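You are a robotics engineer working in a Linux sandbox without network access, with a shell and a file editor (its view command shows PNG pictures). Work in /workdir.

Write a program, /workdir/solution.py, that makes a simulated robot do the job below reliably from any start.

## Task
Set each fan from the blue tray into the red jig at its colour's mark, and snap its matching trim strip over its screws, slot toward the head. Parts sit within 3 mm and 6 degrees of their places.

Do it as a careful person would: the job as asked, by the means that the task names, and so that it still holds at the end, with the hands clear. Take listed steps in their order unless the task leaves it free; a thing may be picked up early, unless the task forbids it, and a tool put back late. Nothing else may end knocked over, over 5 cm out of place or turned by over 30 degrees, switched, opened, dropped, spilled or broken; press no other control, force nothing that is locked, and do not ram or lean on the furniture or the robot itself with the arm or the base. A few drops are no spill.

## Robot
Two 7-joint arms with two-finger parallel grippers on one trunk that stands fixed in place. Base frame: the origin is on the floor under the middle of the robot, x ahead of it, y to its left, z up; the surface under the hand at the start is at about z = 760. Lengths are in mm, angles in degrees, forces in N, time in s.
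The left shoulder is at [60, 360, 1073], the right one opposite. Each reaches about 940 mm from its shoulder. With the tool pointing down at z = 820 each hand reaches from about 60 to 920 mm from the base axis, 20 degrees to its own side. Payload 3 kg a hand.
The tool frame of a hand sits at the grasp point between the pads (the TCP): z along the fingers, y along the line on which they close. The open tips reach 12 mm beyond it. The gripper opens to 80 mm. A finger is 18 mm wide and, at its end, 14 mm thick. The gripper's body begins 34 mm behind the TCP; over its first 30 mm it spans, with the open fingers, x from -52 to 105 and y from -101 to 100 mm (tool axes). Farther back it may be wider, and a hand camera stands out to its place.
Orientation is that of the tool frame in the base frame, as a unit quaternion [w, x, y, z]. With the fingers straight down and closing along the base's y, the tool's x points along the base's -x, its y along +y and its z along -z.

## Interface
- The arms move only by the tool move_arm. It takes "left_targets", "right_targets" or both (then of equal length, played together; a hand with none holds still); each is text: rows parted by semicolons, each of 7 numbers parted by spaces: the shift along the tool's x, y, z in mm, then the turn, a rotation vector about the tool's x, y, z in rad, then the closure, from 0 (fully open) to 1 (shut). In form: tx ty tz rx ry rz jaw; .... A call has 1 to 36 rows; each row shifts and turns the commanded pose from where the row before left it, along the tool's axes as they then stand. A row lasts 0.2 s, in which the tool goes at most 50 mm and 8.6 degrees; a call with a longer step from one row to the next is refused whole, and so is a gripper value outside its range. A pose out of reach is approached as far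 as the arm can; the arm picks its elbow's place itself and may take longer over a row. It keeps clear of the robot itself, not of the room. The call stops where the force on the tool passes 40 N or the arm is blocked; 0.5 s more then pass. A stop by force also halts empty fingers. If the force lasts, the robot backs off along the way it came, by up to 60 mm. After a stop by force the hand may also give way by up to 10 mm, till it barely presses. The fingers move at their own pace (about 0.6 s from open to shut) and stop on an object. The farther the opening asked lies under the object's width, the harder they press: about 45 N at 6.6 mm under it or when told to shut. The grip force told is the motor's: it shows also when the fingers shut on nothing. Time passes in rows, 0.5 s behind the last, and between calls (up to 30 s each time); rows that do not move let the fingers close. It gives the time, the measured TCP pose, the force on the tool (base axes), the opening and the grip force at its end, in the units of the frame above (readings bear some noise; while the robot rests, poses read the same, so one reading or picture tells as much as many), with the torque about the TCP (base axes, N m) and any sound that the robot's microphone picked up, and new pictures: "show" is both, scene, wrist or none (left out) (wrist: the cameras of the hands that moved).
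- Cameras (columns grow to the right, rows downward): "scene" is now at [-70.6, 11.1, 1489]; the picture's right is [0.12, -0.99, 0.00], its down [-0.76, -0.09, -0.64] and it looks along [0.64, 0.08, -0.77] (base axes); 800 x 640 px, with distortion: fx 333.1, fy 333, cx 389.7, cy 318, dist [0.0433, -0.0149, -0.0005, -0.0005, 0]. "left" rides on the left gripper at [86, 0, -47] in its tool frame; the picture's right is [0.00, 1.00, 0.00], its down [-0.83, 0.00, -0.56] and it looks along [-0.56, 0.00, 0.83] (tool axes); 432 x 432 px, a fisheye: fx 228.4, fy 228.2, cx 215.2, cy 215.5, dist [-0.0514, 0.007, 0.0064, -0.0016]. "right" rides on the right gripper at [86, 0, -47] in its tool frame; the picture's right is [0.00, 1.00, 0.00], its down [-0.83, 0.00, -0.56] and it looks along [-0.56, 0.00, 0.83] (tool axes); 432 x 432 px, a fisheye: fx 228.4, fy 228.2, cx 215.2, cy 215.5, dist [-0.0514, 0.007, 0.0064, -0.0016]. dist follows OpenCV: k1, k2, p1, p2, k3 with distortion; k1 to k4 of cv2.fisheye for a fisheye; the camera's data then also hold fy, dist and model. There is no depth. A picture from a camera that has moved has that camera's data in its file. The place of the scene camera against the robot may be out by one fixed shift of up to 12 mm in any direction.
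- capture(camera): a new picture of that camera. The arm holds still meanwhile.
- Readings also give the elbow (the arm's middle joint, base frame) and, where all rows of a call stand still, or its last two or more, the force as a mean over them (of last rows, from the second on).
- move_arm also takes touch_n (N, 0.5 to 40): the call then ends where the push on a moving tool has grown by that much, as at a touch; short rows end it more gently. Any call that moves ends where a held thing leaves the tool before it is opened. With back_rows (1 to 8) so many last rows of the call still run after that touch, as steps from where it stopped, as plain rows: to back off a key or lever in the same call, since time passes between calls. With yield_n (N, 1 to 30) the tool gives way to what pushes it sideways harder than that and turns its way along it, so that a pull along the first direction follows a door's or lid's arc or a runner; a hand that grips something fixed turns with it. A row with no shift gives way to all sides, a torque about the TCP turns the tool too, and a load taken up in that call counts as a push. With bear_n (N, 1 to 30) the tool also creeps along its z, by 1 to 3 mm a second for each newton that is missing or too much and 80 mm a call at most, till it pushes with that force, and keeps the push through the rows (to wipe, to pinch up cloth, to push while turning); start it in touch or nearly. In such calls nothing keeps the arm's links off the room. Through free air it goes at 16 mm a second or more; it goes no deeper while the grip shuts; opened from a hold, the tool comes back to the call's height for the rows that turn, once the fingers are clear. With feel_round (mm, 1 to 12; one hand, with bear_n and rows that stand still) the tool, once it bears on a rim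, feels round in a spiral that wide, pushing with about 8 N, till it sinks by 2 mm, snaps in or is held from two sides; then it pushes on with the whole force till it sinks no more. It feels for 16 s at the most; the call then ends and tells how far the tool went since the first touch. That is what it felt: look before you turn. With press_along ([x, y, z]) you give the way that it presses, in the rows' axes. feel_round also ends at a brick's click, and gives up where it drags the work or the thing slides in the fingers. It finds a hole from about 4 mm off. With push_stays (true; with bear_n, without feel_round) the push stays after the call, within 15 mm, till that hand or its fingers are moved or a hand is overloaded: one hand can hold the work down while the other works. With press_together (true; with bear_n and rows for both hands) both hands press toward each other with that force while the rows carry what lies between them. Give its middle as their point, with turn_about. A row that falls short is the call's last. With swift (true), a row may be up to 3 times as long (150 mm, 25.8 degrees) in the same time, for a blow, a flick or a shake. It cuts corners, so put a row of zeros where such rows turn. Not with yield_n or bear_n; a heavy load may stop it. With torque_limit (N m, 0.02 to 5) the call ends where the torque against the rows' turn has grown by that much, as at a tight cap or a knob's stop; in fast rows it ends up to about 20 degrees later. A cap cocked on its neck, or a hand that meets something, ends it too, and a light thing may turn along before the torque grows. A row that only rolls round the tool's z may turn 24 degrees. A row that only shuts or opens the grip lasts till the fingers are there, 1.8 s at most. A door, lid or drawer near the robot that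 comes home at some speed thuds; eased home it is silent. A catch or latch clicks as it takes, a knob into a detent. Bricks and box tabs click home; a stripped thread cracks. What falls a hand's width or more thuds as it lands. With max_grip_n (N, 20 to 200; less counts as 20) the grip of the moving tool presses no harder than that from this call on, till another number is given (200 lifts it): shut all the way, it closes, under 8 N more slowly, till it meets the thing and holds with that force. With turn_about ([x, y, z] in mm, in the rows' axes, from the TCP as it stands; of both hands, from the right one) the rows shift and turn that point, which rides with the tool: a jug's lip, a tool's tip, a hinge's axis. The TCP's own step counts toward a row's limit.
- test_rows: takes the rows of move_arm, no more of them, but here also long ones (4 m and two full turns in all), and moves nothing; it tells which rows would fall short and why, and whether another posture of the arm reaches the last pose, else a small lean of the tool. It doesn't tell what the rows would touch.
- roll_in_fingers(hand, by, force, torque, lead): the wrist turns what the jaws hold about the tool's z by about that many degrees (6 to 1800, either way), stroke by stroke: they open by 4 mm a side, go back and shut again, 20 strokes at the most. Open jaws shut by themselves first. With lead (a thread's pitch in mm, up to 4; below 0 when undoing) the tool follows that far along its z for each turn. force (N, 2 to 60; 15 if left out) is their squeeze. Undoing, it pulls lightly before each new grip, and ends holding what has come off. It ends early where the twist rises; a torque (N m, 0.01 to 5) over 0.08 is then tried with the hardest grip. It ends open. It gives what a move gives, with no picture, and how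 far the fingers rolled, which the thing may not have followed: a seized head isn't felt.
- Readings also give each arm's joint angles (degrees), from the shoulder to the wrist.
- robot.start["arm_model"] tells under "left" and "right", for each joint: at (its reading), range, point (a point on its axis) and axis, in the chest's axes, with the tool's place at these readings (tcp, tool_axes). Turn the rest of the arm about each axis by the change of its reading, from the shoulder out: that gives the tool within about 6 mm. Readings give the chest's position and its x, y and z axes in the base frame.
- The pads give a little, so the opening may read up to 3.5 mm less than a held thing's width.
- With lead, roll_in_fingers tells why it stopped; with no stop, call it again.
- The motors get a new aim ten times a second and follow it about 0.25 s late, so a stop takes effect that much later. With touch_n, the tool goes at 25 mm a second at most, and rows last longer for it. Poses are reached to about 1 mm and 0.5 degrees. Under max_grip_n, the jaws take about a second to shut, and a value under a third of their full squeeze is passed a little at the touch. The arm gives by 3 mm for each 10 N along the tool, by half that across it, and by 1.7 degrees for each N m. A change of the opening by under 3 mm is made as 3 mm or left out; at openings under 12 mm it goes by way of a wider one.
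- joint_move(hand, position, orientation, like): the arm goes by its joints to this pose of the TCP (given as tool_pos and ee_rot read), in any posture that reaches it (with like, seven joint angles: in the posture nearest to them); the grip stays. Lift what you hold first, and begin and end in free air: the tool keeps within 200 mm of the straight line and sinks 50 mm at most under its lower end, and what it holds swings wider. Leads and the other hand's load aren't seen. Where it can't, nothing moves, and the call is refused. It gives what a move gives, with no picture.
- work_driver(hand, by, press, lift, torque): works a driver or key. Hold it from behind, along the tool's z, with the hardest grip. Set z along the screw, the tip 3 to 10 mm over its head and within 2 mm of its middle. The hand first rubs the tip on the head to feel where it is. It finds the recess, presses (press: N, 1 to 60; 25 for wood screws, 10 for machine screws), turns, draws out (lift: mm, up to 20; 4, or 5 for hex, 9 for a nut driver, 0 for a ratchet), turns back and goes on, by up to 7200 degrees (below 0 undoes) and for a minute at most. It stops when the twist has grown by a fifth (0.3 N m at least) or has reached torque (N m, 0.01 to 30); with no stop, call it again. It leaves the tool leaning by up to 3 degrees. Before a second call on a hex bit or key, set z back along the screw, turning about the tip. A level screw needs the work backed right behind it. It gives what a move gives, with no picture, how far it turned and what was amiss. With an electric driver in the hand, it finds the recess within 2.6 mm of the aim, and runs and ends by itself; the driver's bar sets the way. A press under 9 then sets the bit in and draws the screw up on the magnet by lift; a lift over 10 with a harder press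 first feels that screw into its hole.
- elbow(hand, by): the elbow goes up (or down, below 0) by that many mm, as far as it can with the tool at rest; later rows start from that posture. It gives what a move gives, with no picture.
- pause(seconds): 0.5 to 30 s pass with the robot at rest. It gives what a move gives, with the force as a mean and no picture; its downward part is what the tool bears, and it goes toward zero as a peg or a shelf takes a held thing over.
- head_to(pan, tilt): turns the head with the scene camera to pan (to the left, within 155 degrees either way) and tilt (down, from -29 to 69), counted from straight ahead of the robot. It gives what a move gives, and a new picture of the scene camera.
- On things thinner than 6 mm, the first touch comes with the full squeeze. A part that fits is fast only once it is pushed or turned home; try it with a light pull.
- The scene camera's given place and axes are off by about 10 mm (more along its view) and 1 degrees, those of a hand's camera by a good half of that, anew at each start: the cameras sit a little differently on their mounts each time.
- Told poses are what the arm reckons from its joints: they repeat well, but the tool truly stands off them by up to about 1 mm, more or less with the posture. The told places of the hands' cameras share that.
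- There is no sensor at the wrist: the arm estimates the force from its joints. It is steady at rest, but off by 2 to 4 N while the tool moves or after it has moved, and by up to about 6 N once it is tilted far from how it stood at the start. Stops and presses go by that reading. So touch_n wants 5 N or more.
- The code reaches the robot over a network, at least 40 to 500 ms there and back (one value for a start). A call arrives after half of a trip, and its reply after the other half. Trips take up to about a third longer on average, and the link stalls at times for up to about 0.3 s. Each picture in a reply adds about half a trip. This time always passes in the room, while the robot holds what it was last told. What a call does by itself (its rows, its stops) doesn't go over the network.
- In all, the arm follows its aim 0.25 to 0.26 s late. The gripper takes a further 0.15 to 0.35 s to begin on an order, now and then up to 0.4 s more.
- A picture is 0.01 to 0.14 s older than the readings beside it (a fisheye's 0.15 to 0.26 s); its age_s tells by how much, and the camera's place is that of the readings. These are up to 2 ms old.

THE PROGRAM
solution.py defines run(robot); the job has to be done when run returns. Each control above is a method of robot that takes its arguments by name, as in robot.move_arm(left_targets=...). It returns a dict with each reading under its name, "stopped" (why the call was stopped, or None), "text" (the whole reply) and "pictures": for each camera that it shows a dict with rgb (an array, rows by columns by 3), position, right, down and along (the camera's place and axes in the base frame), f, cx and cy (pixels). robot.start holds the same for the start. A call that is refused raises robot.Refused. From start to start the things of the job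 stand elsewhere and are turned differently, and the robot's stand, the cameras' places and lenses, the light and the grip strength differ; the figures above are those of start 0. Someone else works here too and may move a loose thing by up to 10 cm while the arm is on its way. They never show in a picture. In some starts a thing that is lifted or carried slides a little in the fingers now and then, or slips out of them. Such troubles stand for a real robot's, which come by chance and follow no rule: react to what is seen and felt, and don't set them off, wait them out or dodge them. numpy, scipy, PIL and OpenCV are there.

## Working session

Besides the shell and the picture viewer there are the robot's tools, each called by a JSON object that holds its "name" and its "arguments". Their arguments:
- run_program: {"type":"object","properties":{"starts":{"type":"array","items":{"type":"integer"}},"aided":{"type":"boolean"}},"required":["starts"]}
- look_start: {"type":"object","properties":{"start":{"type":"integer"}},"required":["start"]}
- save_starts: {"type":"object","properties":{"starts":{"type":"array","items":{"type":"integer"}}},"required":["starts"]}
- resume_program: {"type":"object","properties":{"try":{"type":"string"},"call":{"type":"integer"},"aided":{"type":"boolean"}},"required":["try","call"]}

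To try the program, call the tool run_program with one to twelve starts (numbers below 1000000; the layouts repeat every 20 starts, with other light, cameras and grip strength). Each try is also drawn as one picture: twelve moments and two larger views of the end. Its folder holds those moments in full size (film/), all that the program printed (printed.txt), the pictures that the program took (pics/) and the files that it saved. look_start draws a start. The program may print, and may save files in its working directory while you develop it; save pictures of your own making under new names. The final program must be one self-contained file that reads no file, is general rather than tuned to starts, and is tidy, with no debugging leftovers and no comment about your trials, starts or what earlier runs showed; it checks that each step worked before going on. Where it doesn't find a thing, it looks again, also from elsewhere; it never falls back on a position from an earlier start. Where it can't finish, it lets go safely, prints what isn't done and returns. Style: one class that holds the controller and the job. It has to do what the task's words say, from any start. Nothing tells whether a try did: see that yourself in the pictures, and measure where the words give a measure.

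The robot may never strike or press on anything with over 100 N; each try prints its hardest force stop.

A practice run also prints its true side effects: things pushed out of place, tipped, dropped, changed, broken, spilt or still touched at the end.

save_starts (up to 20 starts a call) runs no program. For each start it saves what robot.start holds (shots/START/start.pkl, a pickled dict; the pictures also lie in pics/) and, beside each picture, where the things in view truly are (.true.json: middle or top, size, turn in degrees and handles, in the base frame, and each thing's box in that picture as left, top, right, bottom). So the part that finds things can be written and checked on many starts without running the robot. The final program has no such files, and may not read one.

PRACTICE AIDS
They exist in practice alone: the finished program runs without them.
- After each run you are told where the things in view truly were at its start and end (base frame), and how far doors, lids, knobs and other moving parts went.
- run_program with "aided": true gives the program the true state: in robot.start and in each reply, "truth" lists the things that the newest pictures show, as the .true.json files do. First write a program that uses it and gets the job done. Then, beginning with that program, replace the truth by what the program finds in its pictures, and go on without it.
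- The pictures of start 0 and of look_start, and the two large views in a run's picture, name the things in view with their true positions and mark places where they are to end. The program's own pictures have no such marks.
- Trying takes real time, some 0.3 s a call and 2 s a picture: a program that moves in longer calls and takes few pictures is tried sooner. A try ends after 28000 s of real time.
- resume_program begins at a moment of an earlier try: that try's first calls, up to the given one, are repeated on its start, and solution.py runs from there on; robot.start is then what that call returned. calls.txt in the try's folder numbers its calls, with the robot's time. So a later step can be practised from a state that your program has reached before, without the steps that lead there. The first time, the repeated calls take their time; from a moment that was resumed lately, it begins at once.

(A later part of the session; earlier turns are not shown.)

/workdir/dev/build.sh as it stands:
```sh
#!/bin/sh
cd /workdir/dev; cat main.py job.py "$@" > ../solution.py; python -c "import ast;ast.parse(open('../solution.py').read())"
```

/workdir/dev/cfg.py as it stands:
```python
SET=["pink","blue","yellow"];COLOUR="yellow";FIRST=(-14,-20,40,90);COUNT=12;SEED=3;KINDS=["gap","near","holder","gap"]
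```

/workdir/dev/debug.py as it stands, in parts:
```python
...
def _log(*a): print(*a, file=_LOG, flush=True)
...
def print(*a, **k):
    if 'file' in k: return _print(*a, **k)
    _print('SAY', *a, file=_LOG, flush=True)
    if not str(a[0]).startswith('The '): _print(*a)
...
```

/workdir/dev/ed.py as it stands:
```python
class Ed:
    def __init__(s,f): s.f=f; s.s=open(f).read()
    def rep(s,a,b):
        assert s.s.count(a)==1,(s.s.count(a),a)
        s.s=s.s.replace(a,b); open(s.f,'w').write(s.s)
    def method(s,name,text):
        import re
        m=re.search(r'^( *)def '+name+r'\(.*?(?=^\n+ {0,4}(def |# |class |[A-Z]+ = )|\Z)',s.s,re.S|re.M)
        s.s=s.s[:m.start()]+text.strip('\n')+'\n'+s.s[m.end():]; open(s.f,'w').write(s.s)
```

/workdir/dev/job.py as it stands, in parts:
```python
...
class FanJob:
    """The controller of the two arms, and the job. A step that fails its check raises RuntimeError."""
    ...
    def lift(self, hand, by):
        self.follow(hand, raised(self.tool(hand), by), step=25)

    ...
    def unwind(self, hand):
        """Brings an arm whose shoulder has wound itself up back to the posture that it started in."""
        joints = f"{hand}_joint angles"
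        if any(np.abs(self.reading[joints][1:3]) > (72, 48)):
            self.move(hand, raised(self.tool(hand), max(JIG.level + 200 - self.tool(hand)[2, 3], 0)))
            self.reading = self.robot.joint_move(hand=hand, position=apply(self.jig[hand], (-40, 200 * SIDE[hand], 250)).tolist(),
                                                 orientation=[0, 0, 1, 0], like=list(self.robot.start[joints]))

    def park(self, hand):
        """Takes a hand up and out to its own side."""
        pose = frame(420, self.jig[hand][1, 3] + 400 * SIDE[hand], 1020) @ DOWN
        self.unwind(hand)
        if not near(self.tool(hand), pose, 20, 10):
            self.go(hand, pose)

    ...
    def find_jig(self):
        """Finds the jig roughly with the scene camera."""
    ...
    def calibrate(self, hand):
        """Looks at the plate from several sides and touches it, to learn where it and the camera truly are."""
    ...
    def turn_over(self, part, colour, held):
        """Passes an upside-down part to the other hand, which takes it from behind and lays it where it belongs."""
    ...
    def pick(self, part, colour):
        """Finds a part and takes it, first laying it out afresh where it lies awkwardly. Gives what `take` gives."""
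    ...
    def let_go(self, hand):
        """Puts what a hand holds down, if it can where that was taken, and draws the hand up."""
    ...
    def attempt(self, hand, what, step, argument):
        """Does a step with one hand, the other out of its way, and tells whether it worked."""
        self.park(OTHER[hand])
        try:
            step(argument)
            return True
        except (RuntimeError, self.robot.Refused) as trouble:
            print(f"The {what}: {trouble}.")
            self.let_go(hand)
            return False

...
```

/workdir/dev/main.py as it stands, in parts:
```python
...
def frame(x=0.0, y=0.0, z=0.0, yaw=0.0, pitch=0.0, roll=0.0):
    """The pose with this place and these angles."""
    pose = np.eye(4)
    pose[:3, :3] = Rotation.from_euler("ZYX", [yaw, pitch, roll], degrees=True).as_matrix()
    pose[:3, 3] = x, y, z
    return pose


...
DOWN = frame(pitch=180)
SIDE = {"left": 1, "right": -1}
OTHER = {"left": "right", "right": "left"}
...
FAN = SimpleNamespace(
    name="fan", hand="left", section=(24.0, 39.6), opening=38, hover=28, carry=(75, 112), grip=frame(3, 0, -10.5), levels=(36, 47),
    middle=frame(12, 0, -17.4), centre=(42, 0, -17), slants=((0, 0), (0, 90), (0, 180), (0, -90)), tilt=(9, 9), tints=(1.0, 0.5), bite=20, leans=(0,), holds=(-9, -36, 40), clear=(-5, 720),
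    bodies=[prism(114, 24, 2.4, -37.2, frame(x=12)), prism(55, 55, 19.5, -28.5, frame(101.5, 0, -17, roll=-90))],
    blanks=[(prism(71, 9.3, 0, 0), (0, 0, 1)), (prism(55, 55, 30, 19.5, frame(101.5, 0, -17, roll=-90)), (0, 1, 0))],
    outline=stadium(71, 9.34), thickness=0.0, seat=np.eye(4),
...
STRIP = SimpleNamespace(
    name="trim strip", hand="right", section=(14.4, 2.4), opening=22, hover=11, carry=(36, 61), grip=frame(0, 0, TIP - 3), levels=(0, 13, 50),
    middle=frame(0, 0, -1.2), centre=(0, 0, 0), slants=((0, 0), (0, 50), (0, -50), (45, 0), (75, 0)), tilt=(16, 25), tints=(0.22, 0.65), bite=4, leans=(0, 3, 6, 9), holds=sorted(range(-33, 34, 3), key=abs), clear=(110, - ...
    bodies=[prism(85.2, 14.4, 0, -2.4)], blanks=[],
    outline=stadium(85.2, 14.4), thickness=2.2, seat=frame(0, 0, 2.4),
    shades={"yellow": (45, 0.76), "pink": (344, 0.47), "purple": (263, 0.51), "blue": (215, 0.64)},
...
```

{"name": "run_program", "arguments": {"starts": [60,61,62,63,64,65], "aided": true}}

```text
start 60: the program ran to its end; ended at 637 s after 378 calls; force stops 0; side effects: none; picture: runs/022_start60/film.png
truly, at the start (base frame, mm): pink tray fan middle [502.0, 347.0, 789.0], turned 1.0 degrees; blue tray fan middle [499.0, 495.0, 789.0], turned 1.0 degrees; yellow tray fan middle [504.0, 273.0, 789.0], turned 1.0 degrees; purple tray fan middle [500.0, 421.0, 789.0], turned 1.0 degrees; pink trim strip middle [495.0, -253.0, 777.0], turned 0.0 degrees; blue trim strip middle [495.0, -341.0, 777.0], turned 0.0 degrees; yellow trim strip middle [495.0, -209.0, 777.0], turned 0.0 degrees; purple trim strip middle [495.0, -297.0, 777.0], turned 0.0 degrees; carton flap middle [777.0, -110.0, 950.0], turned to -0.0 degrees (shut 0.0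, open 150.0); fan carton middle [780.0, -110.0, 855.0], turned -90.0 degrees; batch card middle [720.0, -270.0, 760.0], turned -90.0 degrees; trim strip middle [715.0, 315.0, 801.0], turned 0.0 degrees; carton flap middle [832.0, 0.0, 979.0], turned to 125.0 degrees (shut 0.0, open 150.0); finished hand fan middle [726.0, 315.0, 783.0], turned 0.0 degrees; fan carton middle [780.0, 0.0, 855.0], turned -90.0 degrees; trim strip middle [715.0, 140.0, 801.0], turned 0.0 degrees
truly, at the end (base frame, mm): pink tray fan middle [519.0, 114.0, 797.0], turned 0.0 degrees; blue tray fan middle [519.0, 38.0, 797.0], turned 0.0 degrees; yellow tray fan middle [518.0, -38.0, 797.0], turned 0.0 degrees; purple tray fan middle [519.0, -114.0, 797.0], turned 0.0 degrees; pink trim strip middle [478.0, 114.0, 813.0], turned 1.0 degrees; blue trim strip middle [477.0, 38.0, 813.0], turned 0.0 degrees; yellow trim strip middle [477.0, -38.0, 813.0], turned 0.0 degrees; purple trim strip middle [478.0, -114.0, 813.0], turned 0.0 degrees; fan tray middle [502.0, 384.0, 767.0], turned -89.0 degrees; trim strip middle [715.0, 315.0, 801.0], turned 0.0 degrees; finished hand fan middle [726.0, 315.0, 783.0], turned 0.0 degrees; batch card middle [720.0, -270.0, 760.0], turned -90.0 degrees
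truly, parts that move: carton flap turns from 0 (shut) to 150 (open) degrees: -0 at the start, -0 to -0 on the way, -0 at the end; carton flap turns from 0 (shut) to 150 (open) degrees: 125 at the start, 125 to 125 on the way, 125 at the end; fan head turns from 0 (shut) to 80 (open) degrees: 0 at the start, 0 to 0 on the way, 0 at the end; carton flap turns from 0 (shut) to 150 (open) degrees: -0 at the start, -0 to 125 on the way, -0 at the end; top pedestal drawer slides from 0 (shut) to 455 (open) mm: 0 at the start, 0 to 0 on the way, 0 at the end; fan impeller turns from 0 (shut) to 360 (open) degrees: 0 at the start, 0 to 0 on the way, 0 at the end; direction switch slides from 0 (shut) to 8 (open) mm: -0 at the start, -0 to -0 on the way, -0 at the end; fan head turns from 0 (shut) to 80 (open) degrees: 0 at the start, 0 to 0 on the way, 0 at the end

start 61: the program ran to its end; ended at 583 s after 331 calls; force stops 0; side effects: none; picture: runs/022_start61/film.png
truly, at the start (base frame, mm): pink tray fan middle [628.0, 279.0, 789.0], turned 2.0 degrees; blue tray fan middle [623.0, 427.0, 789.0], turned 2.0 degrees; yellow tray fan middle [631.0, 205.0, 789.0], turned 2.0 degrees; purple tray fan middle [625.0, 353.0, 789.0], turned 2.0 degrees; pink trim strip middle [595.0, -303.0, 777.0], turned 0.0 degrees; blue trim strip middle [595.0, -391.0, 777.0], turned 0.0 degrees; yellow trim strip middle [595.0, -259.0, 777.0], turned 0.0 degrees; purple trim strip middle [595.0, -347.0, 777.0], turned 0.0 degrees; fan tray middle [628.0, 316.0, 767.0], turned -88.0 degrees; trim strip middle [815.0, 265.0, 801.0], turned 0.0 degrees; carton flap middle [877.0, -160.0, 950.0], turned to -0.0 degrees (shut 0.0, open 150.0); trim strip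 middle [815.0, 90.0, 801.0], turned 0.0 degrees; finished hand fan middle [826.0, 265.0, 783.0], turned 0.0 degrees; finished hand fan middle [826.0, 90.0, 783.0], turned 0.0 degrees; fan carton middle [880.0, -160.0, 855.0], turned -90.0 degrees
truly, at the end (base frame, mm): pink tray fan middle [619.0, 64.0, 797.0], turned 0.0 degrees; blue tray fan middle [619.0, -12.0, 797.0], turned 0.0 degrees; yellow tray fan middle [618.0, -88.0, 797.0], turned 0.0 degrees; purple tray fan middle [619.0, -164.0, 797.0], turned 0.0 degrees; pink trim strip middle [578.0, 64.0, 813.0], turned 0.0 degrees; blue trim strip middle [578.0, -12.0, 813.0], turned -1.0 degrees; yellow trim strip middle [577.0, -88.0, 813.0], turned 0.0 degrees; purple trim strip middle [578.0, -164.0, 813.0], turned 0.0 degrees; fan tray middle [628.0, 316.0, 767.0], turned -88.0 degrees
truly, parts that move: carton flap turns from 0 (shut) to 150 (open) degrees: -0 at the start, -0 to 125 on the way, -0 at the end; carton flap turns from 0 (shut) to 150 (open) degrees: -0 at the start, -0 to -0 on the way, -0 at the end; carton flap turns from 0 (shut) to 150 (open) degrees: 125 at the start, 125 to 125 on the way, 125 at the end; fan head turns from 0 (shut) to 80 (open) degrees: 0 at the start, 0 to 0 on the way, 0 at the end; top pedestal drawer slides from 0 (shut) to 455 (open) mm: 0 at the start, 0 to 0 on the way, 0 at the end; fan impeller turns from 0 (shut) to 360 (open) degrees: 0 at the start, 0 to 0 on the way, 0 at the end; fan button slides from 0 (shut) to 1 (open) mm: -0 at the start, -0 to -0 on the way, -0 at the end; direction switch slides from 0 (shut) to 8 (open) mm: -0 at the start, -0 to -0 on the way, -0 at the end

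start 62: the program ran to its end; ended at 557 s after 332 calls; force stops 0; side effects: none; picture: runs/022_start62/film.png
truly, at the start (base frame, mm): pink tray fan middle [649.0, 214.0, 789.0], turned -9.0 degrees; blue tray fan middle [672.0, 360.0, 789.0], turned -9.0 degrees; yellow tray fan middle [637.0, 141.0, 789.0], turned -9.0 degrees; purple tray fan middle [660.0, 287.0, 789.0], turned -9.0 degrees; pink trim strip middle [645.0, -353.0, 777.0], turned 0.0 degrees; blue trim strip middle [645.0, -441.0, 777.0], turned 0.0 degrees; yellow trim strip middle [645.0, -309.0, 777.0], turned 0.0 degrees; purple trim strip middle [645.0, -397.0, 777.0], turned 0.0 degrees; fan tray middle [656.0, 251.0, 767.0], turned -99.0 degrees; trim strip middle [865.0, 215.0, 801.0], turned 0.0 degrees; carton flap middle [927.0, -210.0, 950.0], turned to -0.0 degrees (shut 0.0, open 150.0); trim strip middle [865.0, 40.0, 801.0], turned 0.0 degrees; finished hand fan middle [876.0, 215.0, 783.0], turned 0.0 degrees; finished hand fan middle [876.0, 40.0, 783.0], turned 0.0 degrees; fan carton middle [930.0, -210.0, 855.0], turned -90.0 degrees; batch card middle [870.0, -370.0, 760.0], turned -90.0 degrees
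truly, at the end (base frame, mm): pink tray fan middle [668.0, 14.0, 797.0], turned 0.0 degrees; blue tray fan middle [669.0, -62.0, 797.0], turned 0.0 degrees; yellow tray fan middle [668.0, -138.0, 797.0], turned 0.0 degrees; purple tray fan middle [668.0, -214.0, 797.0], turned 0.0 degrees; pink trim strip middle [627.0, 14.0, 813.0], turned 0.0 degrees; blue trim strip middle [628.0, -62.0, 813.0], turned 0.0 degrees; yellow trim strip middle [627.0, -138.0, 813.0], turned 0.0 degrees; purple trim strip middle [627.0, -214.0, 813.0], turned 0.0 degrees; fan tray middle [656.0, 251.0, 767.0], turned -99.0 degrees
truly, parts that move: carton flap turns from 0 (shut) to 150 (open) degrees: -0 at the start, -0 to 125 on the way, -0 at the end; carton flap turns from 0 (shut) to 150 (open) degrees: -0 at the start, -0 to -0 on the way, -0 at the end; carton flap turns from 0 (shut) to 150 (open) degrees: 125 at the start, 125 to 125 on the way, 125 at the end; fan head turns from 0 (shut) to 80 (open) degrees: 0 at the start, 0 to 0 on the way, 0 at the end; top pedestal drawer slides from 0 (shut) to 455 (open) mm: 0 at the start, 0 to 0 on the way, 0 at the end; fan impeller turns from 0 (shut) to 360 (open) degrees: 0 at the start, 0 to 0 on the way, 0 at the end; fan head turns from 0 (shut) to 80 (open) degrees: 0 at the start, 0 to 0 on the way, 0 at the end; fan head turns from 0 (shut) to 80 (open) degrees: 0 at the start, 0 to 0 on the way, 0 at the end

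start 63: the program ran to its end; ended at 565 s after 366 calls; force stops 0; side effects: none; picture: runs/022_start63/film.png
truly, at the start (base frame, mm): pink tray fan middle [614.0, 358.0, 789.0], turned -3.0 degrees; blue tray fan middle [620.0, 505.0, 789.0], turned -3.0 degrees; yellow tray fan middle [611.0, 284.0, 789.0], turned -3.0 degrees; purple tray fan middle [617.0, 431.0, 789.0], turned -3.0 degrees; pink trim strip middle [595.0, -203.0, 777.0], turned 0.0 degrees; blue trim strip middle [595.0, -291.0, 777.0], turned 0.0 degrees; yellow trim strip middle [595.0, -159.0, 777.0], turned 0.0 degrees; purple trim strip middle [595.0, -247.0, 777.0], turned 0.0 degrees; fan tray middle [617.0, 395.0, 767.0], turned -92.0 degrees; carton flap middle [877.0, -60.0, 950.0], turned to -0.0 degrees (shut 0.0, open 150.0); trim strip middle [815.0, 365.0, 801.0], turned 0.0 degrees; trim strip middle [815.0, 190.0, 801.0], turned 0.0 degrees; finished hand fan middle [826.0, 365.0, 783.0], turned 0.0 degrees; fan carton middle [880.0, -60.0, 855.0], turned -90.0 degrees; batch card middle [820.0, -220.0, 760.0], turned -90.0 degrees; finished hand fan middle [826.0, 190.0, 783.0], turned 0.0 degrees
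truly, at the end (base frame, mm): pink tray fan middle [618.0, 164.0, 797.0], turned 0.0 degrees; blue tray fan middle [618.0, 88.0, 797.0], turned 0.0 degrees; yellow tray fan middle [619.0, 12.0, 797.0], turned 0.0 degrees; purple tray fan middle [618.0, -64.0, 797.0], turned 0.0 degrees; pink trim strip middle [577.0, 164.0, 813.0], turned 0.0 degrees; blue trim strip middle [577.0, 88.0, 813.0], turned 0.0 degrees; yellow trim strip middle [578.0, 12.0, 813.0], turned 0.0 degrees; purple trim strip middle [577.0, -64.0, 813.0], turned 0.0 degrees; fan tray middle [617.0, 395.0, 767.0], turned -92.0 degrees
truly, parts that move: carton flap turns from 0 (shut) to 150 (open) degrees: -0 at the start, -0 to 125 on the way, -0 at the end; carton flap turns from 0 (shut) to 150 (open) degrees: -0 at the start, -0 to -0 on the way, -0 at the end; carton flap turns from 0 (shut) to 150 (open) degrees: 125 at the start, 125 to 125 on the way, 125 at the end; fan head turns from 0 (shut) to 80 (open) degrees: 0 at the start, 0 to 0 on the way, 0 at the end; top pedestal drawer slides from 0 (shut) to 455 (open) mm: 0 at the start, 0 to 0 on the way, 0 at the end; fan impeller turns from 0 (shut) to 360 (open) degrees: 0 at the start, 0 to 0 on the way, 0 at the end; fan head turns from 0 (shut) to 80 (open) degrees: 0 at the start, 0 to 0 on the way, 0 at the end; fan head turns from 0 (shut) to 80 (open) degrees: 0 at the start, 0 to 0 on the way, 0 at the end

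start 64: the program ran to its end; ended at 599 s after 334 calls; force stops 0; side effects: none; picture: runs/022_start64/film.png
truly, at the start (base frame, mm): pink tray fan middle [545.0, 234.0, 789.0], turned 1.0 degrees; blue tray fan middle [542.0, 382.0, 789.0], turned 1.0 degrees; yellow tray fan middle [546.0, 160.0, 789.0], turned 1.0 degrees; purple tray fan middle [544.0, 308.0, 789.0], turned 1.0 degrees; pink trim strip middle [545.0, -353.0, 777.0], turned 0.0 degrees; blue trim strip middle [545.0, -441.0, 777.0], turned 0.0 degrees; yellow trim strip middle [545.0, -309.0, 777.0], turned 0.0 degrees; purple trim strip middle [545.0, -397.0, 777.0], turned 0.0 degrees; carton flap middle [827.0, -210.0, 950.0], turned to -0.0 degrees (shut 0.0, open 150.0); fan tray middle [545.0, 271.0, 767.0], turned -89.0 degrees; fan carton middle [830.0, -210.0, 855.0], turned -90.0 degrees; batch card middle [770.0, -370.0, 760.0], turned -90.0 degrees; trim strip middle [765.0, 215.0, 801.0], turned 0.0 degrees; trim strip middle [765.0, 40.0, 801.0], turned 0.0 degrees; carton flap middle [882.0, -100.0, 979.0], turned to 125.0 degrees (shut 0.0, open 150.0); fan carton middle [830.0, -100.0, 855.0], turned -90.0 degrees
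truly, at the end (base frame, mm): pink tray fan middle [569.0, 14.0, 797.0], turned 0.0 degrees; blue tray fan middle [568.0, -62.0, 797.0], turned 0.0 degrees; yellow tray fan middle [568.0, -139.0, 797.0], turned 0.0 degrees; purple tray fan middle [568.0, -214.0, 797.0], turned 0.0 degrees; pink trim strip middle [528.0, 14.0, 813.0], turned 0.0 degrees; blue trim strip middle [527.0, -62.0, 813.0], turned 0.0 degrees; yellow trim strip middle [527.0, -139.0, 813.0], turned 0.0 degrees; purple trim strip middle [527.0, -214.0, 813.0], turned 0.0 degrees; fan tray middle [545.0, 271.0, 767.0], turned -89.0 degrees; trim strip middle [765.0, 215.0, 801.0], turned 0.0 degrees; finished hand fan middle [776.0, 215.0, 783.0], turned 0.0 degrees
truly, parts that move: carton flap turns from 0 (shut) to 150 (open) degrees: -0 at the start, -0 to -0 on the way, -0 at the end; carton flap turns from 0 (shut) to 150 (open) degrees: 125 at the start, 125 to 125 on the way, 125 at the end; fan head turns from 0 (shut) to 80 (open) degrees: 0 at the start, 0 to 0 on the way, 0 at the end; carton flap turns from 0 (shut) to 150 (open) degrees: -0 at the start, -0 to -0 on the way, -0 at the end; top pedestal drawer slides from 0 (shut) to 455 (open) mm: 0 at the start, 0 to 0 on the way, 0 at the end; fan impeller turns from 0 (shut) to 360 (open) degrees: 0 at the start, 0 to 0 on the way, 0 at the end; direction switch slides from 0 (shut) to 8 (open) mm: -0 at the start, -0 to -0 on the way, -0 at the end; fan head turns from 0 (shut) to 80 (open) degrees: 0 at the start, 0 to 0 on the way, 0 at the end

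start 65: the program ran to its end; ended at 625 s after 366 calls; force stops 0; side effects: none; picture: runs/022_start65/film.png
truly, at the start (base frame, mm): pink tray fan middle [592.0, 275.0, 789.0], turned 2.0 degrees; blue tray fan middle [587.0, 423.0, 789.0], turned 2.0 degrees; yellow tray fan middle [594.0, 201.0, 789.0], turned 2.0 degrees; purple tray fan middle [589.0, 349.0, 789.0], turned 2.0 degrees; pink trim strip middle [595.0, -303.0, 777.0], turned 0.0 degrees; blue trim strip middle [595.0, -391.0, 777.0], turned 0.0 degrees; yellow trim strip middle [595.0, -259.0, 777.0], turned 0.0 degrees; purple trim strip middle [595.0, -347.0, 777.0], turned 0.0 degrees; fan tray middle [592.0, 312.0, 767.0], turned -88.0 degrees; batch card middle [820.0, -320.0, 760.0], turned -90.0 degrees; carton flap middle [877.0, -160.0, 950.0], turned to -0.0 degrees (shut 0.0, open 150.0); trim strip middle [815.0, 265.0, 801.0], turned 0.0 degrees; fan carton middle [880.0, -160.0, 855.0], turned -90.0 degrees; finished hand fan middle [826.0, 265.0, 783.0], turned 0.0 degrees; trim strip middle [815.0, 90.0, 801.0], turned 0.0 degrees; finished hand fan middle [826.0, 90.0, 783.0], turned 0.0 degrees
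truly, at the end (base frame, mm): pink tray fan middle [619.0, 64.0, 797.0], turned 0.0 degrees; blue tray fan middle [619.0, -12.0, 797.0], turned 0.0 degrees; yellow tray fan middle [618.0, -88.0, 797.0], turned 0.0 degrees; purple tray fan middle [618.0, -164.0, 797.0], turned 0.0 degrees; pink trim strip middle [578.0, 64.0, 813.0], turned 0.0 degrees; blue trim strip middle [578.0, -12.0, 813.0], turned 0.0 degrees; yellow trim strip middle [577.0, -88.0, 813.0], turned 0.0 degrees; purple trim strip middle [577.0, -164.0, 813.0], turned 0.0 degrees; fan tray middle [592.0, 312.0, 767.0], turned -88.0 degrees
truly, parts that move: carton flap turns from 0 (shut) to 150 (open) degrees: -0 at the start, -0 to -0 on the way, -0 at the end; carton flap turns from 0 (shut) to 150 (open) degrees: -0 at the start, -0 to -0 on the way, -0 at the end; carton flap turns from 0 (shut) to 150 (open) degrees: 125 at the start, 125 to 125 on the way, 125 at the end; fan head turns from 0 (shut) to 80 (open) degrees: 0 at the start, 0 to 0 on the way, 0 at the end; top pedestal drawer slides from 0 (shut) to 455 (open) mm: 0 at the start, 0 to 0 on the way, 0 at the end; fan impeller turns from 0 (shut) to 360 (open) degrees: 0 at the start, 0 to 0 on the way, 0 at the end; fan head turns from 0 (shut) to 80 (open) degrees: 0 at the start, 0 to 0 on the way, 0 at the end; fan head turns from 0 (shut) to 80 (open) degrees: 0 at the start, 0 to 0 on the way, 0 at the end
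```

```bash
cd /workdir/dev; python dg.py '022*' v; cat ../runs/022_start60/printed.txt
```

```text
== 022_start60
      take w=23.9
      take w=13.3
      take w=23.9
      take w=13.3
      take w=23.9
      take w=13.3
      take w=23.9
  purple fan: the left arm does not reach there.
  unwind left [164, -86, -92, 104, -87, 87, 5] [12, -16, 9, 144, 3, 52, 
    id 62 None
    id 68 -44 419 37 1 -3 0
      take w=23.9
      take w=13.3
== 022_start61
      take w=23.9
      take w=13.3
      take w=23.9
      take w=13.4
      take w=23.9
      take w=13.3
      take w=23.9
      take w=13.3
== 022_start62
      take w=23.8
      take w=13.4
      take w=23.8
      take w=13.4
      take w=23.8
      take w=13.4
      take w=23.8
      take w=13.4
== 022_start63
      take w=24.0
      take w=13.2
      take w=24.0
      take w=13.2
      take w=24.0
      take w=13.2
      take w=24.0
  purple fan: stopped in row 5 (left hand): the held thing left the tool
    id 65 -54 383 45 -1 1 0
      take w=24.0
      take w=13.2
  unwind left [36, -41, -48, 152, -34, 62, 13] [11, -2, 1, 129, 0, 53, 1
== 022_start64
      take w=23.9
      take w=13.3
      take w=23.9
      take w=13.3
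      take w=23.9
      take w=13.3
      take w=23.9
      take w=13.3
  unwind left [62, -44, -50, 153, -36, 64, 39] [34, -1, -4, 128, 0, 53, 
== 022_start65
      take w=23.8
      take w=13.2
      take w=23.8
      take w=13.2
      take w=23.8
      take w=13.2
      take w=23.8
      take w=13.2
  purple strip: stopped in row 20 (right hand): the held thing left the 
    id 75 -19 -118 53 39 -5 8
      take w=13.2
```

```bash
cd /workdir/dev; grep -E '^#[0-9]+ t=\S+ l ' ../runs/022_start60/log.txt | sed -E 's/ F=\[[^]]*\]//; s/ w=\S+//' | awk '{print}' | cut -c1-190 | sed -n '8,110p'
```

```text
#26 t=68.5 l lift [ 71.8  75.2 113.1] err [-0.5 -0.4  0.2 -0.  -0.  -0. ]   q=[17, 23, 12, 119, -7, 39, 34]
#27 t=71.4 l  [  0.1 321.  209.8] err [ 0.1  0.9  0.  -0.1 -0.1  0. ]   q=[2, -10, 3, 145, 1, 45, 4]
#29 t=74.7 l  [ -5.  345.   98.3] err [ 0.2 -0.8 -0.1 -0.2 -0.2  0.1]   q=[1, 4, 1, 150, 0, 26, 4]
#31 t=77.3 l approach [-39.3 345.5 102.6] err [ 0.2  0.3 -0.3 -0.   0.1 -0.3]   q=[1, -1, 1, 158, 0, 21, 3]
#32 t=80.6 l approach [-39.  345.6  58.8] err [ 0.5  0.5  0.9 -0.   0.3 -0.3]   q=[1, 7, 1, 157, 0, 13, 3]
#34 t=84.6 l take [-39.6 345.4  25.8] err [-0.2  0.2 -0.6  0.1  0.1  0.1]   q=[2, 14, 0, 156, -2, 7, 5]
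#35 t=86.8 l fingers<take<pick<set_fan [-39.7 345.4  25.9]    q=[2, 14, -1, 156, -2, 6, 5]
#37 t=99.2 l carry [-22.8 114.2  64.5] err [ 0.8  0.7  0.2 -0.2  0.2 -0.1]   q=[34, 16, -4, 140, 2, 24, 29]
#39 t=101.6 l set_fan [-23.5 114.1  64.2] err [ 0.1  0.6 -0.1  0.3  0.  -0.1]   q=[35, 16, -4, 140, 2, 24, 30]
#40 t=105.1 l set_fan [-23.1 112.9  36.1] err [ 0.5 -0.6  2.8  0.4 -0.1  0.2] stopped in row 14 (left hand): the force on the tool changed by as muc  q=[35, 20, -4, 139, 2, 20, 30]
#41 t=107.4 l fingers<set_fan<assemble [-23.1 112.9  36.1]    q=[35, 20, -4, 139, 2, 20, 30]
#42 t=108.6 l lift [-23.  113.7  80.9] err [ 0.1  0.8 -0.2 -0.   0.  -0. ]   q=[35, 13, -5, 140, 1, 26, 31]
#43 t=109.9 l  [  8.1 113.2 112.4] err [-0.6 -0.8  0.1 -0.2 -0.1  0.3]   q=[34, 12, -5, 135, 1, 33, 28]
#45 t=112.5 l  [-25.6 113.7  79.3] err [ 0.7 -0.3  0.   0.1  0.1 -0.2]   q=[34, 13, -4, 141, 2, 26, 29]
#47 t=117.3 l  [-83.7 400.5 252.1] err [-0.9  0.3 -0.4  0.1  0.2 -0.2]   q=[15, -32, -22, 156, -13, 55, 4]
#77 t=186.2 l  [ -0.1 320.  209.9] err [-0.1 -0.1  0.1  0.1  0.2 -0.1]   q=[23, -10, -18, 145, -4, 45, 8]
#79 t=190.3 l  [ -8.1 494.7  97.5] err [ 0.6  1.   0.3 -0.3 -0.2  0.3]   q=[12, 8, -28, 146, 8, 27, -21]
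#81 t=193.1 l approach [-42.3 492.4 103. ] err [ 0.5 -0.8  0.3  0.3 -0.1 -0.3]   q=[11, 1, -29, 154, 5, 22, -21]
#82 t=196.3 l approach [-43.2 493.9  57.5] err [-0.4  0.8 -0.2  0.1 -0.   0.1]   q=[9, 11, -24, 153, 19, 15, -32]
#84 t=200.2 l take [-42.6 492.8  26. ] err [ 0.1 -0.4 -0.3 -0.3  0.3  0.1]   q=[5, 17, -18, 151, 30, 11, -40]
#85 t=202.2 l fingers<take<pick<set_fan [-42.6 492.8  26. ]    q=[5, 17, -18, 151, 30, 11, -40]
#87 t=216.3 l carry [-23.7  38.8  66.5] err [-0.4  1.3  2.  -0.1 -0.3 -0. ]   q=[58, 22, -20, 132, 14, 29, 27]
#89 t=218.9 l set_fan [-23.4  37.6  64.9] err [-0.1  0.1  0.4 -0.1  0.3 -0.1]   q=[58, 22, -19, 131, 15, 30, 27]
#90 t=222.5 l set_fan [-22.7  36.9  36.2] err [ 0.6 -0.6  2.7  0.  -0.2 -0. ] stopped in row 14 (left hand): the force on the tool changed by as muc  q=[56, 26, -17, 130, 17, 26, 25]
#91 t=224.5 l fingers<set_fan<assemble [-22.7  36.9  36.3]    q=[56, 26, -17, 130, 17, 26, 25]
#92 t=225.8 l lift [-23.   37.3  81.6] err [-0.3  0.3  0.3 -0.1 -0.   0.1]   q=[58, 20, -20, 131, 13, 31, 28]
#93 t=227.1 l  [  9.5  38.1 112.1] err [ 0.8  0.1 -0.2  0.2 -0.  -0.3]   q=[56, 19, -21, 126, 12, 36, 28]
#95 t=229.7 l  [-26.5  38.   79.6] err [-0.2  0.   0.3 -0.2  0.1  0.2]   q=[58, 19, -19, 132, 12, 30, 29]
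#97 t=234.9 l  [-84.4 401.2 250.8] err [-1.6  1.  -1.7  0.2 -0.2 -0.1]   q=[32, -37, -38, 155, -26, 58, 14]
#127 t=303.7 l  [ -0.7 319.7 209.1] err [-0.7 -0.4 -0.7  0.1 -0.1 -0.1]   q=[46, -13, -41, 145, -12, 45, 14]
#129 t=307.0 l  [ -3.4 272.2  97.7] err [-0.2  0.4  0.3 -0.3  0.2  0.2]   q=[50, 8, -37, 147, 10, 27, 5]
#131 t=309.8 l approach [-39.  271.1 103. ] err [-0.6 -0.3 -1.   0.   0.1 -0. ]   q=[51, 0, -39, 155, -1, 23, 15]
#132 t=312.9 l approach [-38.  271.5  59.7] err [ 0.4  0.2  0.7 -0.1  0.1 -0. ]   q=[51, 11, -34, 154, 19, 16, 0]
#134 t=316.9 l take [-37.8 271.4  25.8] err [ 0.   0.1 -0.8  0.  -0.2 -0. ]   q=[42, 17, -22, 152, 32, 10, -10]
#135 t=319.0 l fingers<take<pick<set_fan [-37.8 271.2  25.8]    q=[42, 17, -22, 152, 32, 10, -10]
#137 t=332.2 l carry [-22.9 -39.4  64.4] err [ 0.4 -0.9  0.4  0.1 -0.2  0.2]   q=[82, 34, -38, 119, 33, 38, 22]
#139 t=334.6 l set_fan [-22.7 -38.1  64. ] err [0.6 0.4 0.  0.  0.1 0.1]   q=[82, 34, -38, 119, 33, 38, 21]
#140 t=338.1 l set_fan [-23.7 -38.2  36.1] err [-0.4  0.3  3.1  0.1 -0.  -0.2] stopped in row 14 (left hand): the force on the tool changed by as muc  q=[80, 37, -35, 119, 38, 35, 19]
#141 t=340.0 l fingers<set_fan<assemble [-23.7 -38.2  36.1]    q=[80, 37, -35, 119, 37, 35, 19]
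#142 t=341.2 l lift [-24.  -38.1  81.2] err [-0.3  0.1  0.1  0.   0.  -0. ]   q=[83, 31, -40, 120, 32, 39, 22]
#143 t=342.5 l  [  9.4 -37.3 112. ] err [ 0.7  0.7 -0.3  0.1 -0.2 -0.3]   q=[81, 31, -41, 115, 30, 44, 22]
#145 t=345.1 l  [-26.8 -38.3  79.3] err [-0.5 -0.3  0.  -0.4  0.3  0.1]   q=[84, 32, -40, 120, 32, 39, 22]
#147 t=351.5 l  [-82.6 398.7 253.5] err [ 0.2 -1.5  1.  -0.1  0.1  0.5]   q=[50, -49, -54, 153, -41, 68, 27]
#177 t=416.6 l  [ -0.7 320.3 210.3] err [-0.7  0.2  0.5 -0.  -0.1  0.1]   q=[74, -27, -69, 144, -33, 52, 29]
#179 t=421.1 l  [ -7.3 419.2  97. ] err [-0.8 -0.1 -1.  -0.3  0.2 -0.1]   q=[93, -23, -106, 146, -42, 34, 23]
#181 t=423.7 l approach [-41.5 419.8 102.6] err [-0.5  0.9  0.5  0.2 -0.1 -0. ]   q=[75, -18, -92, 156, -42, 26, 22]
#182 t=426.9 l approach [-41.  418.   56.6] err [ 0.  -0.8 -0.5  0.2 -0.1 -0. ]   q=[101, -20, -121, 153, -54, 20, 31]
#184 t=430.9 l take [-41.3 418.9  27.2] err [ 0.2 -0.   0.3  0.2  0.3  0.1]   q=[110, -26, -130, 150, -62, 21, 38]
#185 t=433.0 l fingers<take<pick<set_fan [-41.3 418.9  27.2]    q=[110, -26, -130, 150, -62, 21, 38]
#187 t=443.3 l carry [-18.1 -98.5 101. ] err [  5.1  15.9  35.8 -90.3   0.1  -0.1]  ['left hand out of reach, approached as far as the arm can: row 2 (row 2: joint 1 at its end (1 is at the 
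#188 t=444.3 l carry [-16.5 -97.9  98.1] err [  6.7  16.5  32.9 -82.6  -0.    0.2]  ['left hand out of reach, approached as far as the arm can: row 2 (row 2: joint 1 at its end (1 is at the 
#189 t=445.8 l unwind<unwind [-17.1 -98.2 199.3] err [-0.6 -0.3 -0.6  0.3  0.2 -0. ]   q=[164, -77, -86, 102, -76, 91, 4]
#190 t=454.3 l  [-42.9 419.2  57.5] err [-1.6  0.3  0.3  0.3 -0.1 -0.1]   q=[0, 8, -7, 157, 6, 13, -12]
#191 t=457.0 l let_go [-40.1 418.8  27.1] err [ 1.2 -0.1  2.9 -0.1 -0.1 -0.1] stopped in row 10 (left hand): the force on the tool changed by as muc  q=[-2, 14, -4, 155, 10, 8, -15]
#192 t=459.0 l fingers<let_go<assemble [-40.1 418.8  27.1]    q=[-2, 14, -4, 155, 9, 8, -15]
#193 t=461.1 l let_go [-39.9 419.1 129. ] err [ 0.2  0.2 -0.5  0.   0.   0. ]   q=[0, -6, -9, 157, -1, 26, -7]
#194 t=465.7 l  [  12.4 -206.4  190.7] err [-1.6 -0.1  0.5  0.2 -0.1  0.1]   q=[39, 39, 17, 80, -12, 63, 58]
#196 t=468.7 l  [ 14.9 -66.7 189.9] err [ 0.9 -0.4 -0.2 -0.2 -0.1  0. ]   q=[28, 21, 17, 109, -8, 51, 48]
#198 t=471.5 l  [  58.5 -135.8  190. ] err [-0.5  0.4 -0.1 -0.3 -0.  -0.2]   q=[32, 35, 16, 87, -10, 60, 50]
#200 t=478.7 l  [ 64.8 250.1 190.2] err [-2.2 -0.1  0.4  0.2  0.   0. ]   q=[6, 4, 6, 132, -1, 44, 13]
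#202 t=482.0 l  [ 65.9 390.2 190.7] err [-1.1 -0.   1.   0.2  0.   0. ]   q=[-3, 3, -1, 134, 0, 44, -3]
#204 t=484.8 l  [112.5 320.1 189. ] err [ 0.5 -0.1 -0.8  0.1  0.1  0.1]   q=[2, 10, 2, 124, -1, 46, 5]
#206 t=490.6 l  [ 24.  347.4 135.1] err [-0.5  0.2  0.3  0.2  0.   0. ]   q=[0, 3, 1, 144, 0, 34, 2]
#208 t=493.6 l  [ 24.6 487.5 134.6] err [ 0.2  0.3 -0.1  0.2  0.1  0. ]   q=[-9, 6, -6, 140, 1, 34, -16]
#210 t=496.4 l  [ 70.3 417.2 135. ] err [ 0.8 -0.   0.3  0.2  0.1  0.1]   q=[-4, 10, -3, 134, 1, 36, -7]
#212 t=502.2 l  [ -6.6 419.4  95.5] err [-0.9 -0.1 -0.5 -0.4  0.2  0.1]   q=[-4, 5, -3, 149, 0, 26, -8]
#214 t=504.8 l approach [-39.8 418.7 102.3] err [ 0.5 -0.2 -0.6  0.3 -0.1 -0. ]   q=[-5, -1, -4, 157, 1, 20, -8]
#215 t=508.1 l approach [-40.6 418.7  57.9] err [-0.3 -0.1  0.   0.3 -0.1 -0. ]   q=[-5, 8, -3, 157, 4, 12, -10]
#217 t=512.0 l take [-40.3 418.8  26.3] err [-0.1 -0.1 -0.2 -0.2 -0.1 -0. ]   q=[-6, 14, -1, 156, 5, 7, -12]
#218 t=514.0 l fingers<take<pick<set_fan [-40.3 418.8  26.3]    q=[-6, 14, -1, 156, 5, 7, -12]
#220 t=528.8 l carry [ -24.  -114.6   68.1] err [-0.5 -0.1  3.5 -0.3  0.1 -0.2]   q=[50, 33, -1, 109, 1, 38, 47]
#222 t=531.2 l set_fan [ -23.  -114.2   64.4] err [ 0.5  0.3 -0.2  0.3 -0.1 -0.1]   q=[50, 34, -2, 109, 1, 38, 48]
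#223 t=535.0 l set_fan [ -22.4 -114.8   36.9] err [ 1.  -0.3  3.3  0.1 -0.1  0.2] stopped in row 14 (left hand): the force on the tool changed by as muc  q=[50, 37, -2, 108, 1, 35, 48]
#224 t=537.1 l fingers<set_fan<assemble [ -22.4 -114.8   36.9]    q=[50, 37, -2, 108, 1, 35, 48]
#225 t=538.4 l lift [ -22.2 -114.8   81.9] err [ 0.3 -0.1  0.  -0.   0.  -0. ]   q=[50, 32, -2, 108, 1, 40, 48]
#226 t=539.6 l  [   8.9 -113.7  112.5] err [ 0.2  0.3  0.2  0.1 -0.2  0.2]   q=[48, 32, -2, 103, 1, 45, 46]
#228 t=542.2 l  [ -26.8 -113.9   79.2] err [-0.5  0.1 -0.1  0.1  0.2  0.1]   q=[50, 32, -1, 109, 1, 40, 48]
#230 t=548.3 l  [-81.2 400.4 250.2] err [ 1.6  0.2 -2.3 -0.2  0.1 -0.3]   q=[19, -32, -26, 155, -16, 55, 6]
#275 t=631.5 l let_go [-81.7 400.3 260.4] err [-0.4  0.  -0.1  0.   0.   0. ]   q=[19, -33, -25, 154, -16, 57, 6]
```

```bash
cd /workdir/dev; grep -hE '^#[0-9]+ t=\S+ r ' ../runs/022_start6*/log.txt | grep -oE 'q=\[.*\]' | python -c "
import sys,numpy as np
q=np.array([eval(l[2:]) for l in sys.stdin]);print(q.min(0),q.max(0))"
python - <<'E'
from ed import Ed
e=Ed('job.py')
e.rep('''> (72, 48)):''','''> (72, 36)):''')
e.rep('''        pose = frame(420, self.jig[hand][1, 3] + 400 * SIDE[hand], 1020) @ DOWN
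        self.unwind(hand)
''','''        pose = frame(500, self.jig[hand][1, 3] + 400 * SIDE[hand], 1040) @ DOWN
        self.unwind(hand)
''')
e.rep('''        self.park(OTHER[hand])
        try:
            step(argument)
''','''        self.park(OTHER[hand])
        try:
            self.unwind(hand)
            step(argument)
''')
E
cat > exp_flip.py <<'E'
def run(robot):
    j = FanJob(robot)
    try:
        j.find_jig(); j.park('left'); j.calibrate('right'); j.park('right'); j.calibrate('left')
        for colour in EXP:
            for part, step in ((FAN, j.set_fan), (STRIP, j.fit_strip)):
                j.park(OTHER[part.hand]); j.heard = ''; j.misses = 0
                try:
                    if colour in FLIP[part.name]:
                        held, shown = j.pick(part, colour)
                        j.lift(part.hand, 40)
                        _log('DROP sample', part.name, colour, len(_REC))
                        j.turn_over(part, colour, held @ part.middle)
                except RuntimeError as e: print('The flip', e); j.let_go(part.hand)
                for k in range(3):
                    if j.attempt(part.hand, part.name, step, colour): break
                _log('DROP done', part.name, colour, k)
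    except RuntimeError as e: print('stop', e)
    finally: _pk.dump(_REC, open('log.pkl', 'wb'))
E
echo 'EXP=["pink","blue"];FLIP={"fan":["blue"],"trim strip":["pink","blue"]}' > cfg.py; ./build.sh debug.py cfg.py exp_flip.py
```

```text
[-11 -36 -36  68 -24  14 -81] [ 61  52  24 157  23  61 110]
```

{"name": "run_program", "arguments": {"starts": [60,62], "aided": true}}

```text
start 60: the program crashed; ended at 185 s after 102 calls; force stops 1, the hardest at 40 N; side effects: none; picture: runs/023_start60/film.png
truly, at the start (base frame, mm): pink tray fan middle [502.0, 347.0, 789.0], turned 1.0 degrees; blue tray fan middle [499.0, 495.0, 789.0], turned 1.0 degrees; yellow tray fan middle [504.0, 273.0, 789.0], turned 1.0 degrees; purple tray fan middle [500.0, 421.0, 789.0], turned 1.0 degrees; pink trim strip middle [495.0, -253.0, 777.0], turned 0.0 degrees; blue trim strip middle [495.0, -341.0, 777.0], turned 0.0 degrees; yellow trim strip middle [495.0, -209.0, 777.0], turned 0.0 degrees; purple trim strip middle [495.0, -297.0, 777.0], turned 0.0 degrees; carton flap middle [777.0, -110.0, 950.0], turned to -0.0 degrees (shut 0.0, open 150.0); fan carton middle [780.0, -110.0, 855.0], turned -90.0 degrees; batch card middle [720.0, -270.0, 760.0], turned -90.0 degrees; trim strip middle [715.0, 315.0, 801.0], turned 0.0 degrees; carton flap middle [832.0, 0.0, 979.0], turned to 125.0 degrees (shut 0.0, open 150.0); finished hand fan middle [726.0, 315.0, 783.0], turned 0.0 degrees; fan carton middle [780.0, 0.0, 855.0], turned -90.0 degrees; trim strip middle [715.0, 140.0, 801.0], turned 0.0 degrees
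truly, at the end (base frame, mm): pink tray fan middle [518.0, 114.0, 797.0], turned -1.0 degrees; blue tray fan middle [499.0, 494.0, 789.0], turned 1.0 degrees; yellow tray fan middle [504.0, 273.0, 789.0], turned 1.0 degrees; purple tray fan middle [500.0, 421.0, 789.0], turned 1.0 degrees; pink trim strip middle [477.0, 114.0, 818.0], turned -1.0 degrees; blue trim strip middle [495.0, -341.0, 777.0], turned 0.0 degrees; yellow trim strip middle [495.0, -209.0, 777.0], turned 0.0 degrees; purple trim strip middle [495.0, -297.0, 777.0], turned 0.0 degrees; trim strip middle [715.0, 140.0, 801.0], turned 0.0 degrees; finished hand fan middle [726.0, 140.0, 783.0], turned 0.0 degrees; fan tray middle [502.0, 384.0, 767.0], turned -89.0 degrees; trim strip middle [715.0, 315.0, 801.0], turned 0.0 degrees; fan carton middle [780.0, 0.0, 855.0], turned -90.0 degrees; finished hand fan middle [726.0, 315.0, 783.0], turned 0.0 degrees; fan head middle [814.0, 140.0, 788.0], turned to 0.0 degrees (shut 0.0, open 80.0); fan carton middle [780.0, -110.0, 855.0], turned -90.0 degrees
truly, parts that move: carton flap turns from 0 (shut) to 150 (open) degrees: -0 at the start, -0 to -0 on the way, -0 at the end; carton flap turns from 0 (shut) to 150 (open) degrees: 125 at the start, 125 to 125 on the way, 125 at the end; carton flap turns from 0 (shut) to 150 (open) degrees: -0 at the start, -0 to 125 on the way, -0 at the end; top pedestal drawer slides from 0 (shut) to 455 (open) mm: 0 at the start, 0 to 0 on the way, 0 at the end; fan head turns from 0 (shut) to 80 (open) degrees: 0 at the start, 0 to 0 on the way, 0 at the end; fan impeller turns from 0 (shut) to 360 (open) degrees: 0 at the start, 0 to 0 on the way, 0 at the end; fan button slides from 0 (shut) to 1 (open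) mm: -0 at the start, -0 to -0 on the way, -0 at the end
Traceback (most recent call last):
  File "solution.py", line 1110, in run
    if j.attempt(part.hand, part.name, step, colour): break
       ~~~~~~~~~^^^^^^^^^^^^^^^^^^^^^^^^^^^^^^^^^^^^
  File "solution.py", line 971, in attempt
    step(argument)
    ~~~~^^^^^^^^^^
  File "solution.py", line 955, in fit_strip
    self.set_fans.remove(colour)
    ~~~~~~~~~~~~~~~~~~~~^^^^^^^^
KeyError: 'pink'

start 62: the program crashed; ended at 184 s after 102 calls; force stops 0; side effects: none; picture: runs/023_start62/film.png
truly, at the start (base frame, mm): pink tray fan middle [649.0, 214.0, 789.0], turned -9.0 degrees; blue tray fan middle [672.0, 360.0, 789.0], turned -9.0 degrees; yellow tray fan middle [637.0, 141.0, 789.0], turned -9.0 degrees; purple tray fan middle [660.0, 287.0, 789.0], turned -9.0 degrees; pink trim strip middle [645.0, -353.0, 777.0], turned 0.0 degrees; blue trim strip middle [645.0, -441.0, 777.0], turned 0.0 degrees; yellow trim strip middle [645.0, -309.0, 777.0], turned 0.0 degrees; purple trim strip middle [645.0, -397.0, 777.0], turned 0.0 degrees; fan tray middle [656.0, 251.0, 767.0], turned -99.0 degrees; trim strip middle [865.0, 215.0, 801.0], turned 0.0 degrees; carton flap middle [927.0, -210.0, 950.0], turned to -0.0 degrees (shut 0.0, open 150.0); trim strip middle [865.0, 40.0, 801.0], turned 0.0 degrees; finished hand fan middle [876.0, 215.0, 783.0], turned 0.0 degrees; finished hand fan middle [876.0, 40.0, 783.0], turned 0.0 degrees; fan carton middle [930.0, -210.0, 855.0], turned -90.0 degrees; batch card middle [870.0, -370.0, 760.0], turned -90.0 degrees
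truly, at the end (base frame, mm): pink tray fan middle [669.0, 14.0, 797.0], turned 0.0 degrees; blue tray fan middle [672.0, 360.0, 789.0], turned -9.0 degrees; yellow tray fan middle [637.0, 141.0, 789.0], turned -9.0 degrees; purple tray fan middle [660.0, 287.0, 789.0], turned -9.0 degrees; pink trim strip middle [627.0, 14.0, 818.0], turned 0.0 degrees; blue trim strip middle [645.0, -441.0, 777.0], turned 0.0 degrees; yellow trim strip middle [645.0, -309.0, 777.0], turned 0.0 degrees; purple trim strip middle [645.0, -397.0, 777.0], turned 0.0 degrees; trim strip middle [865.0, 40.0, 801.0], turned 0.0 degrees; fan tray middle [656.0, 251.0, 767.0], turned -99.0 degrees; finished hand fan middle [876.0, 40.0, 783.0], turned 0.0 degrees; trim strip middle [865.0, 215.0, 801.0], turned 0.0 degrees; fan carton middle [930.0, -100.0, 855.0], turned -90.0 degrees; finished hand fan middle [876.0, 215.0, 783.0], turned 0.0 degrees; fan head middle [964.0, 40.0, 788.0], turned to 0.0 degrees (shut 0.0, open 80.0); fan carton middle [930.0, -210.0, 855.0], turned -90.0 degrees
truly, parts that move: carton flap turns from 0 (shut) to 150 (open) degrees: -0 at the start, -0 to 125 on the way, -0 at the end; carton flap turns from 0 (shut) to 150 (open) degrees: -0 at the start, -0 to -0 on the way, -0 at the end; carton flap turns from 0 (shut) to 150 (open) degrees: 125 at the start, 125 to 125 on the way, 125 at the end; fan head turns from 0 (shut) to 80 (open) degrees: 0 at the start, 0 to 0 on the way, 0 at the end; top pedestal drawer slides from 0 (shut) to 455 (open) mm: 0 at the start, 0 to 0 on the way, 0 at the end; fan impeller turns from 0 (shut) to 360 (open) degrees: 0 at the start, 0 to 0 on the way, 0 at the end
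Traceback (most recent call last):
  File "solution.py", line 1110, in run
    if j.attempt(part.hand, part.name, step, colour): break
       ~~~~~~~~~^^^^^^^^^^^^^^^^^^^^^^^^^^^^^^^^^^^^
  File "solution.py", line 971, in attempt
    step(argument)
    ~~~~^^^^^^^^^^
  File "solution.py", line 955, in fit_strip
    self.set_fans.remove(colour)
    ~~~~~~~~~~~~~~~~~~~~^^^^^^^^
KeyError: 'pink'
```

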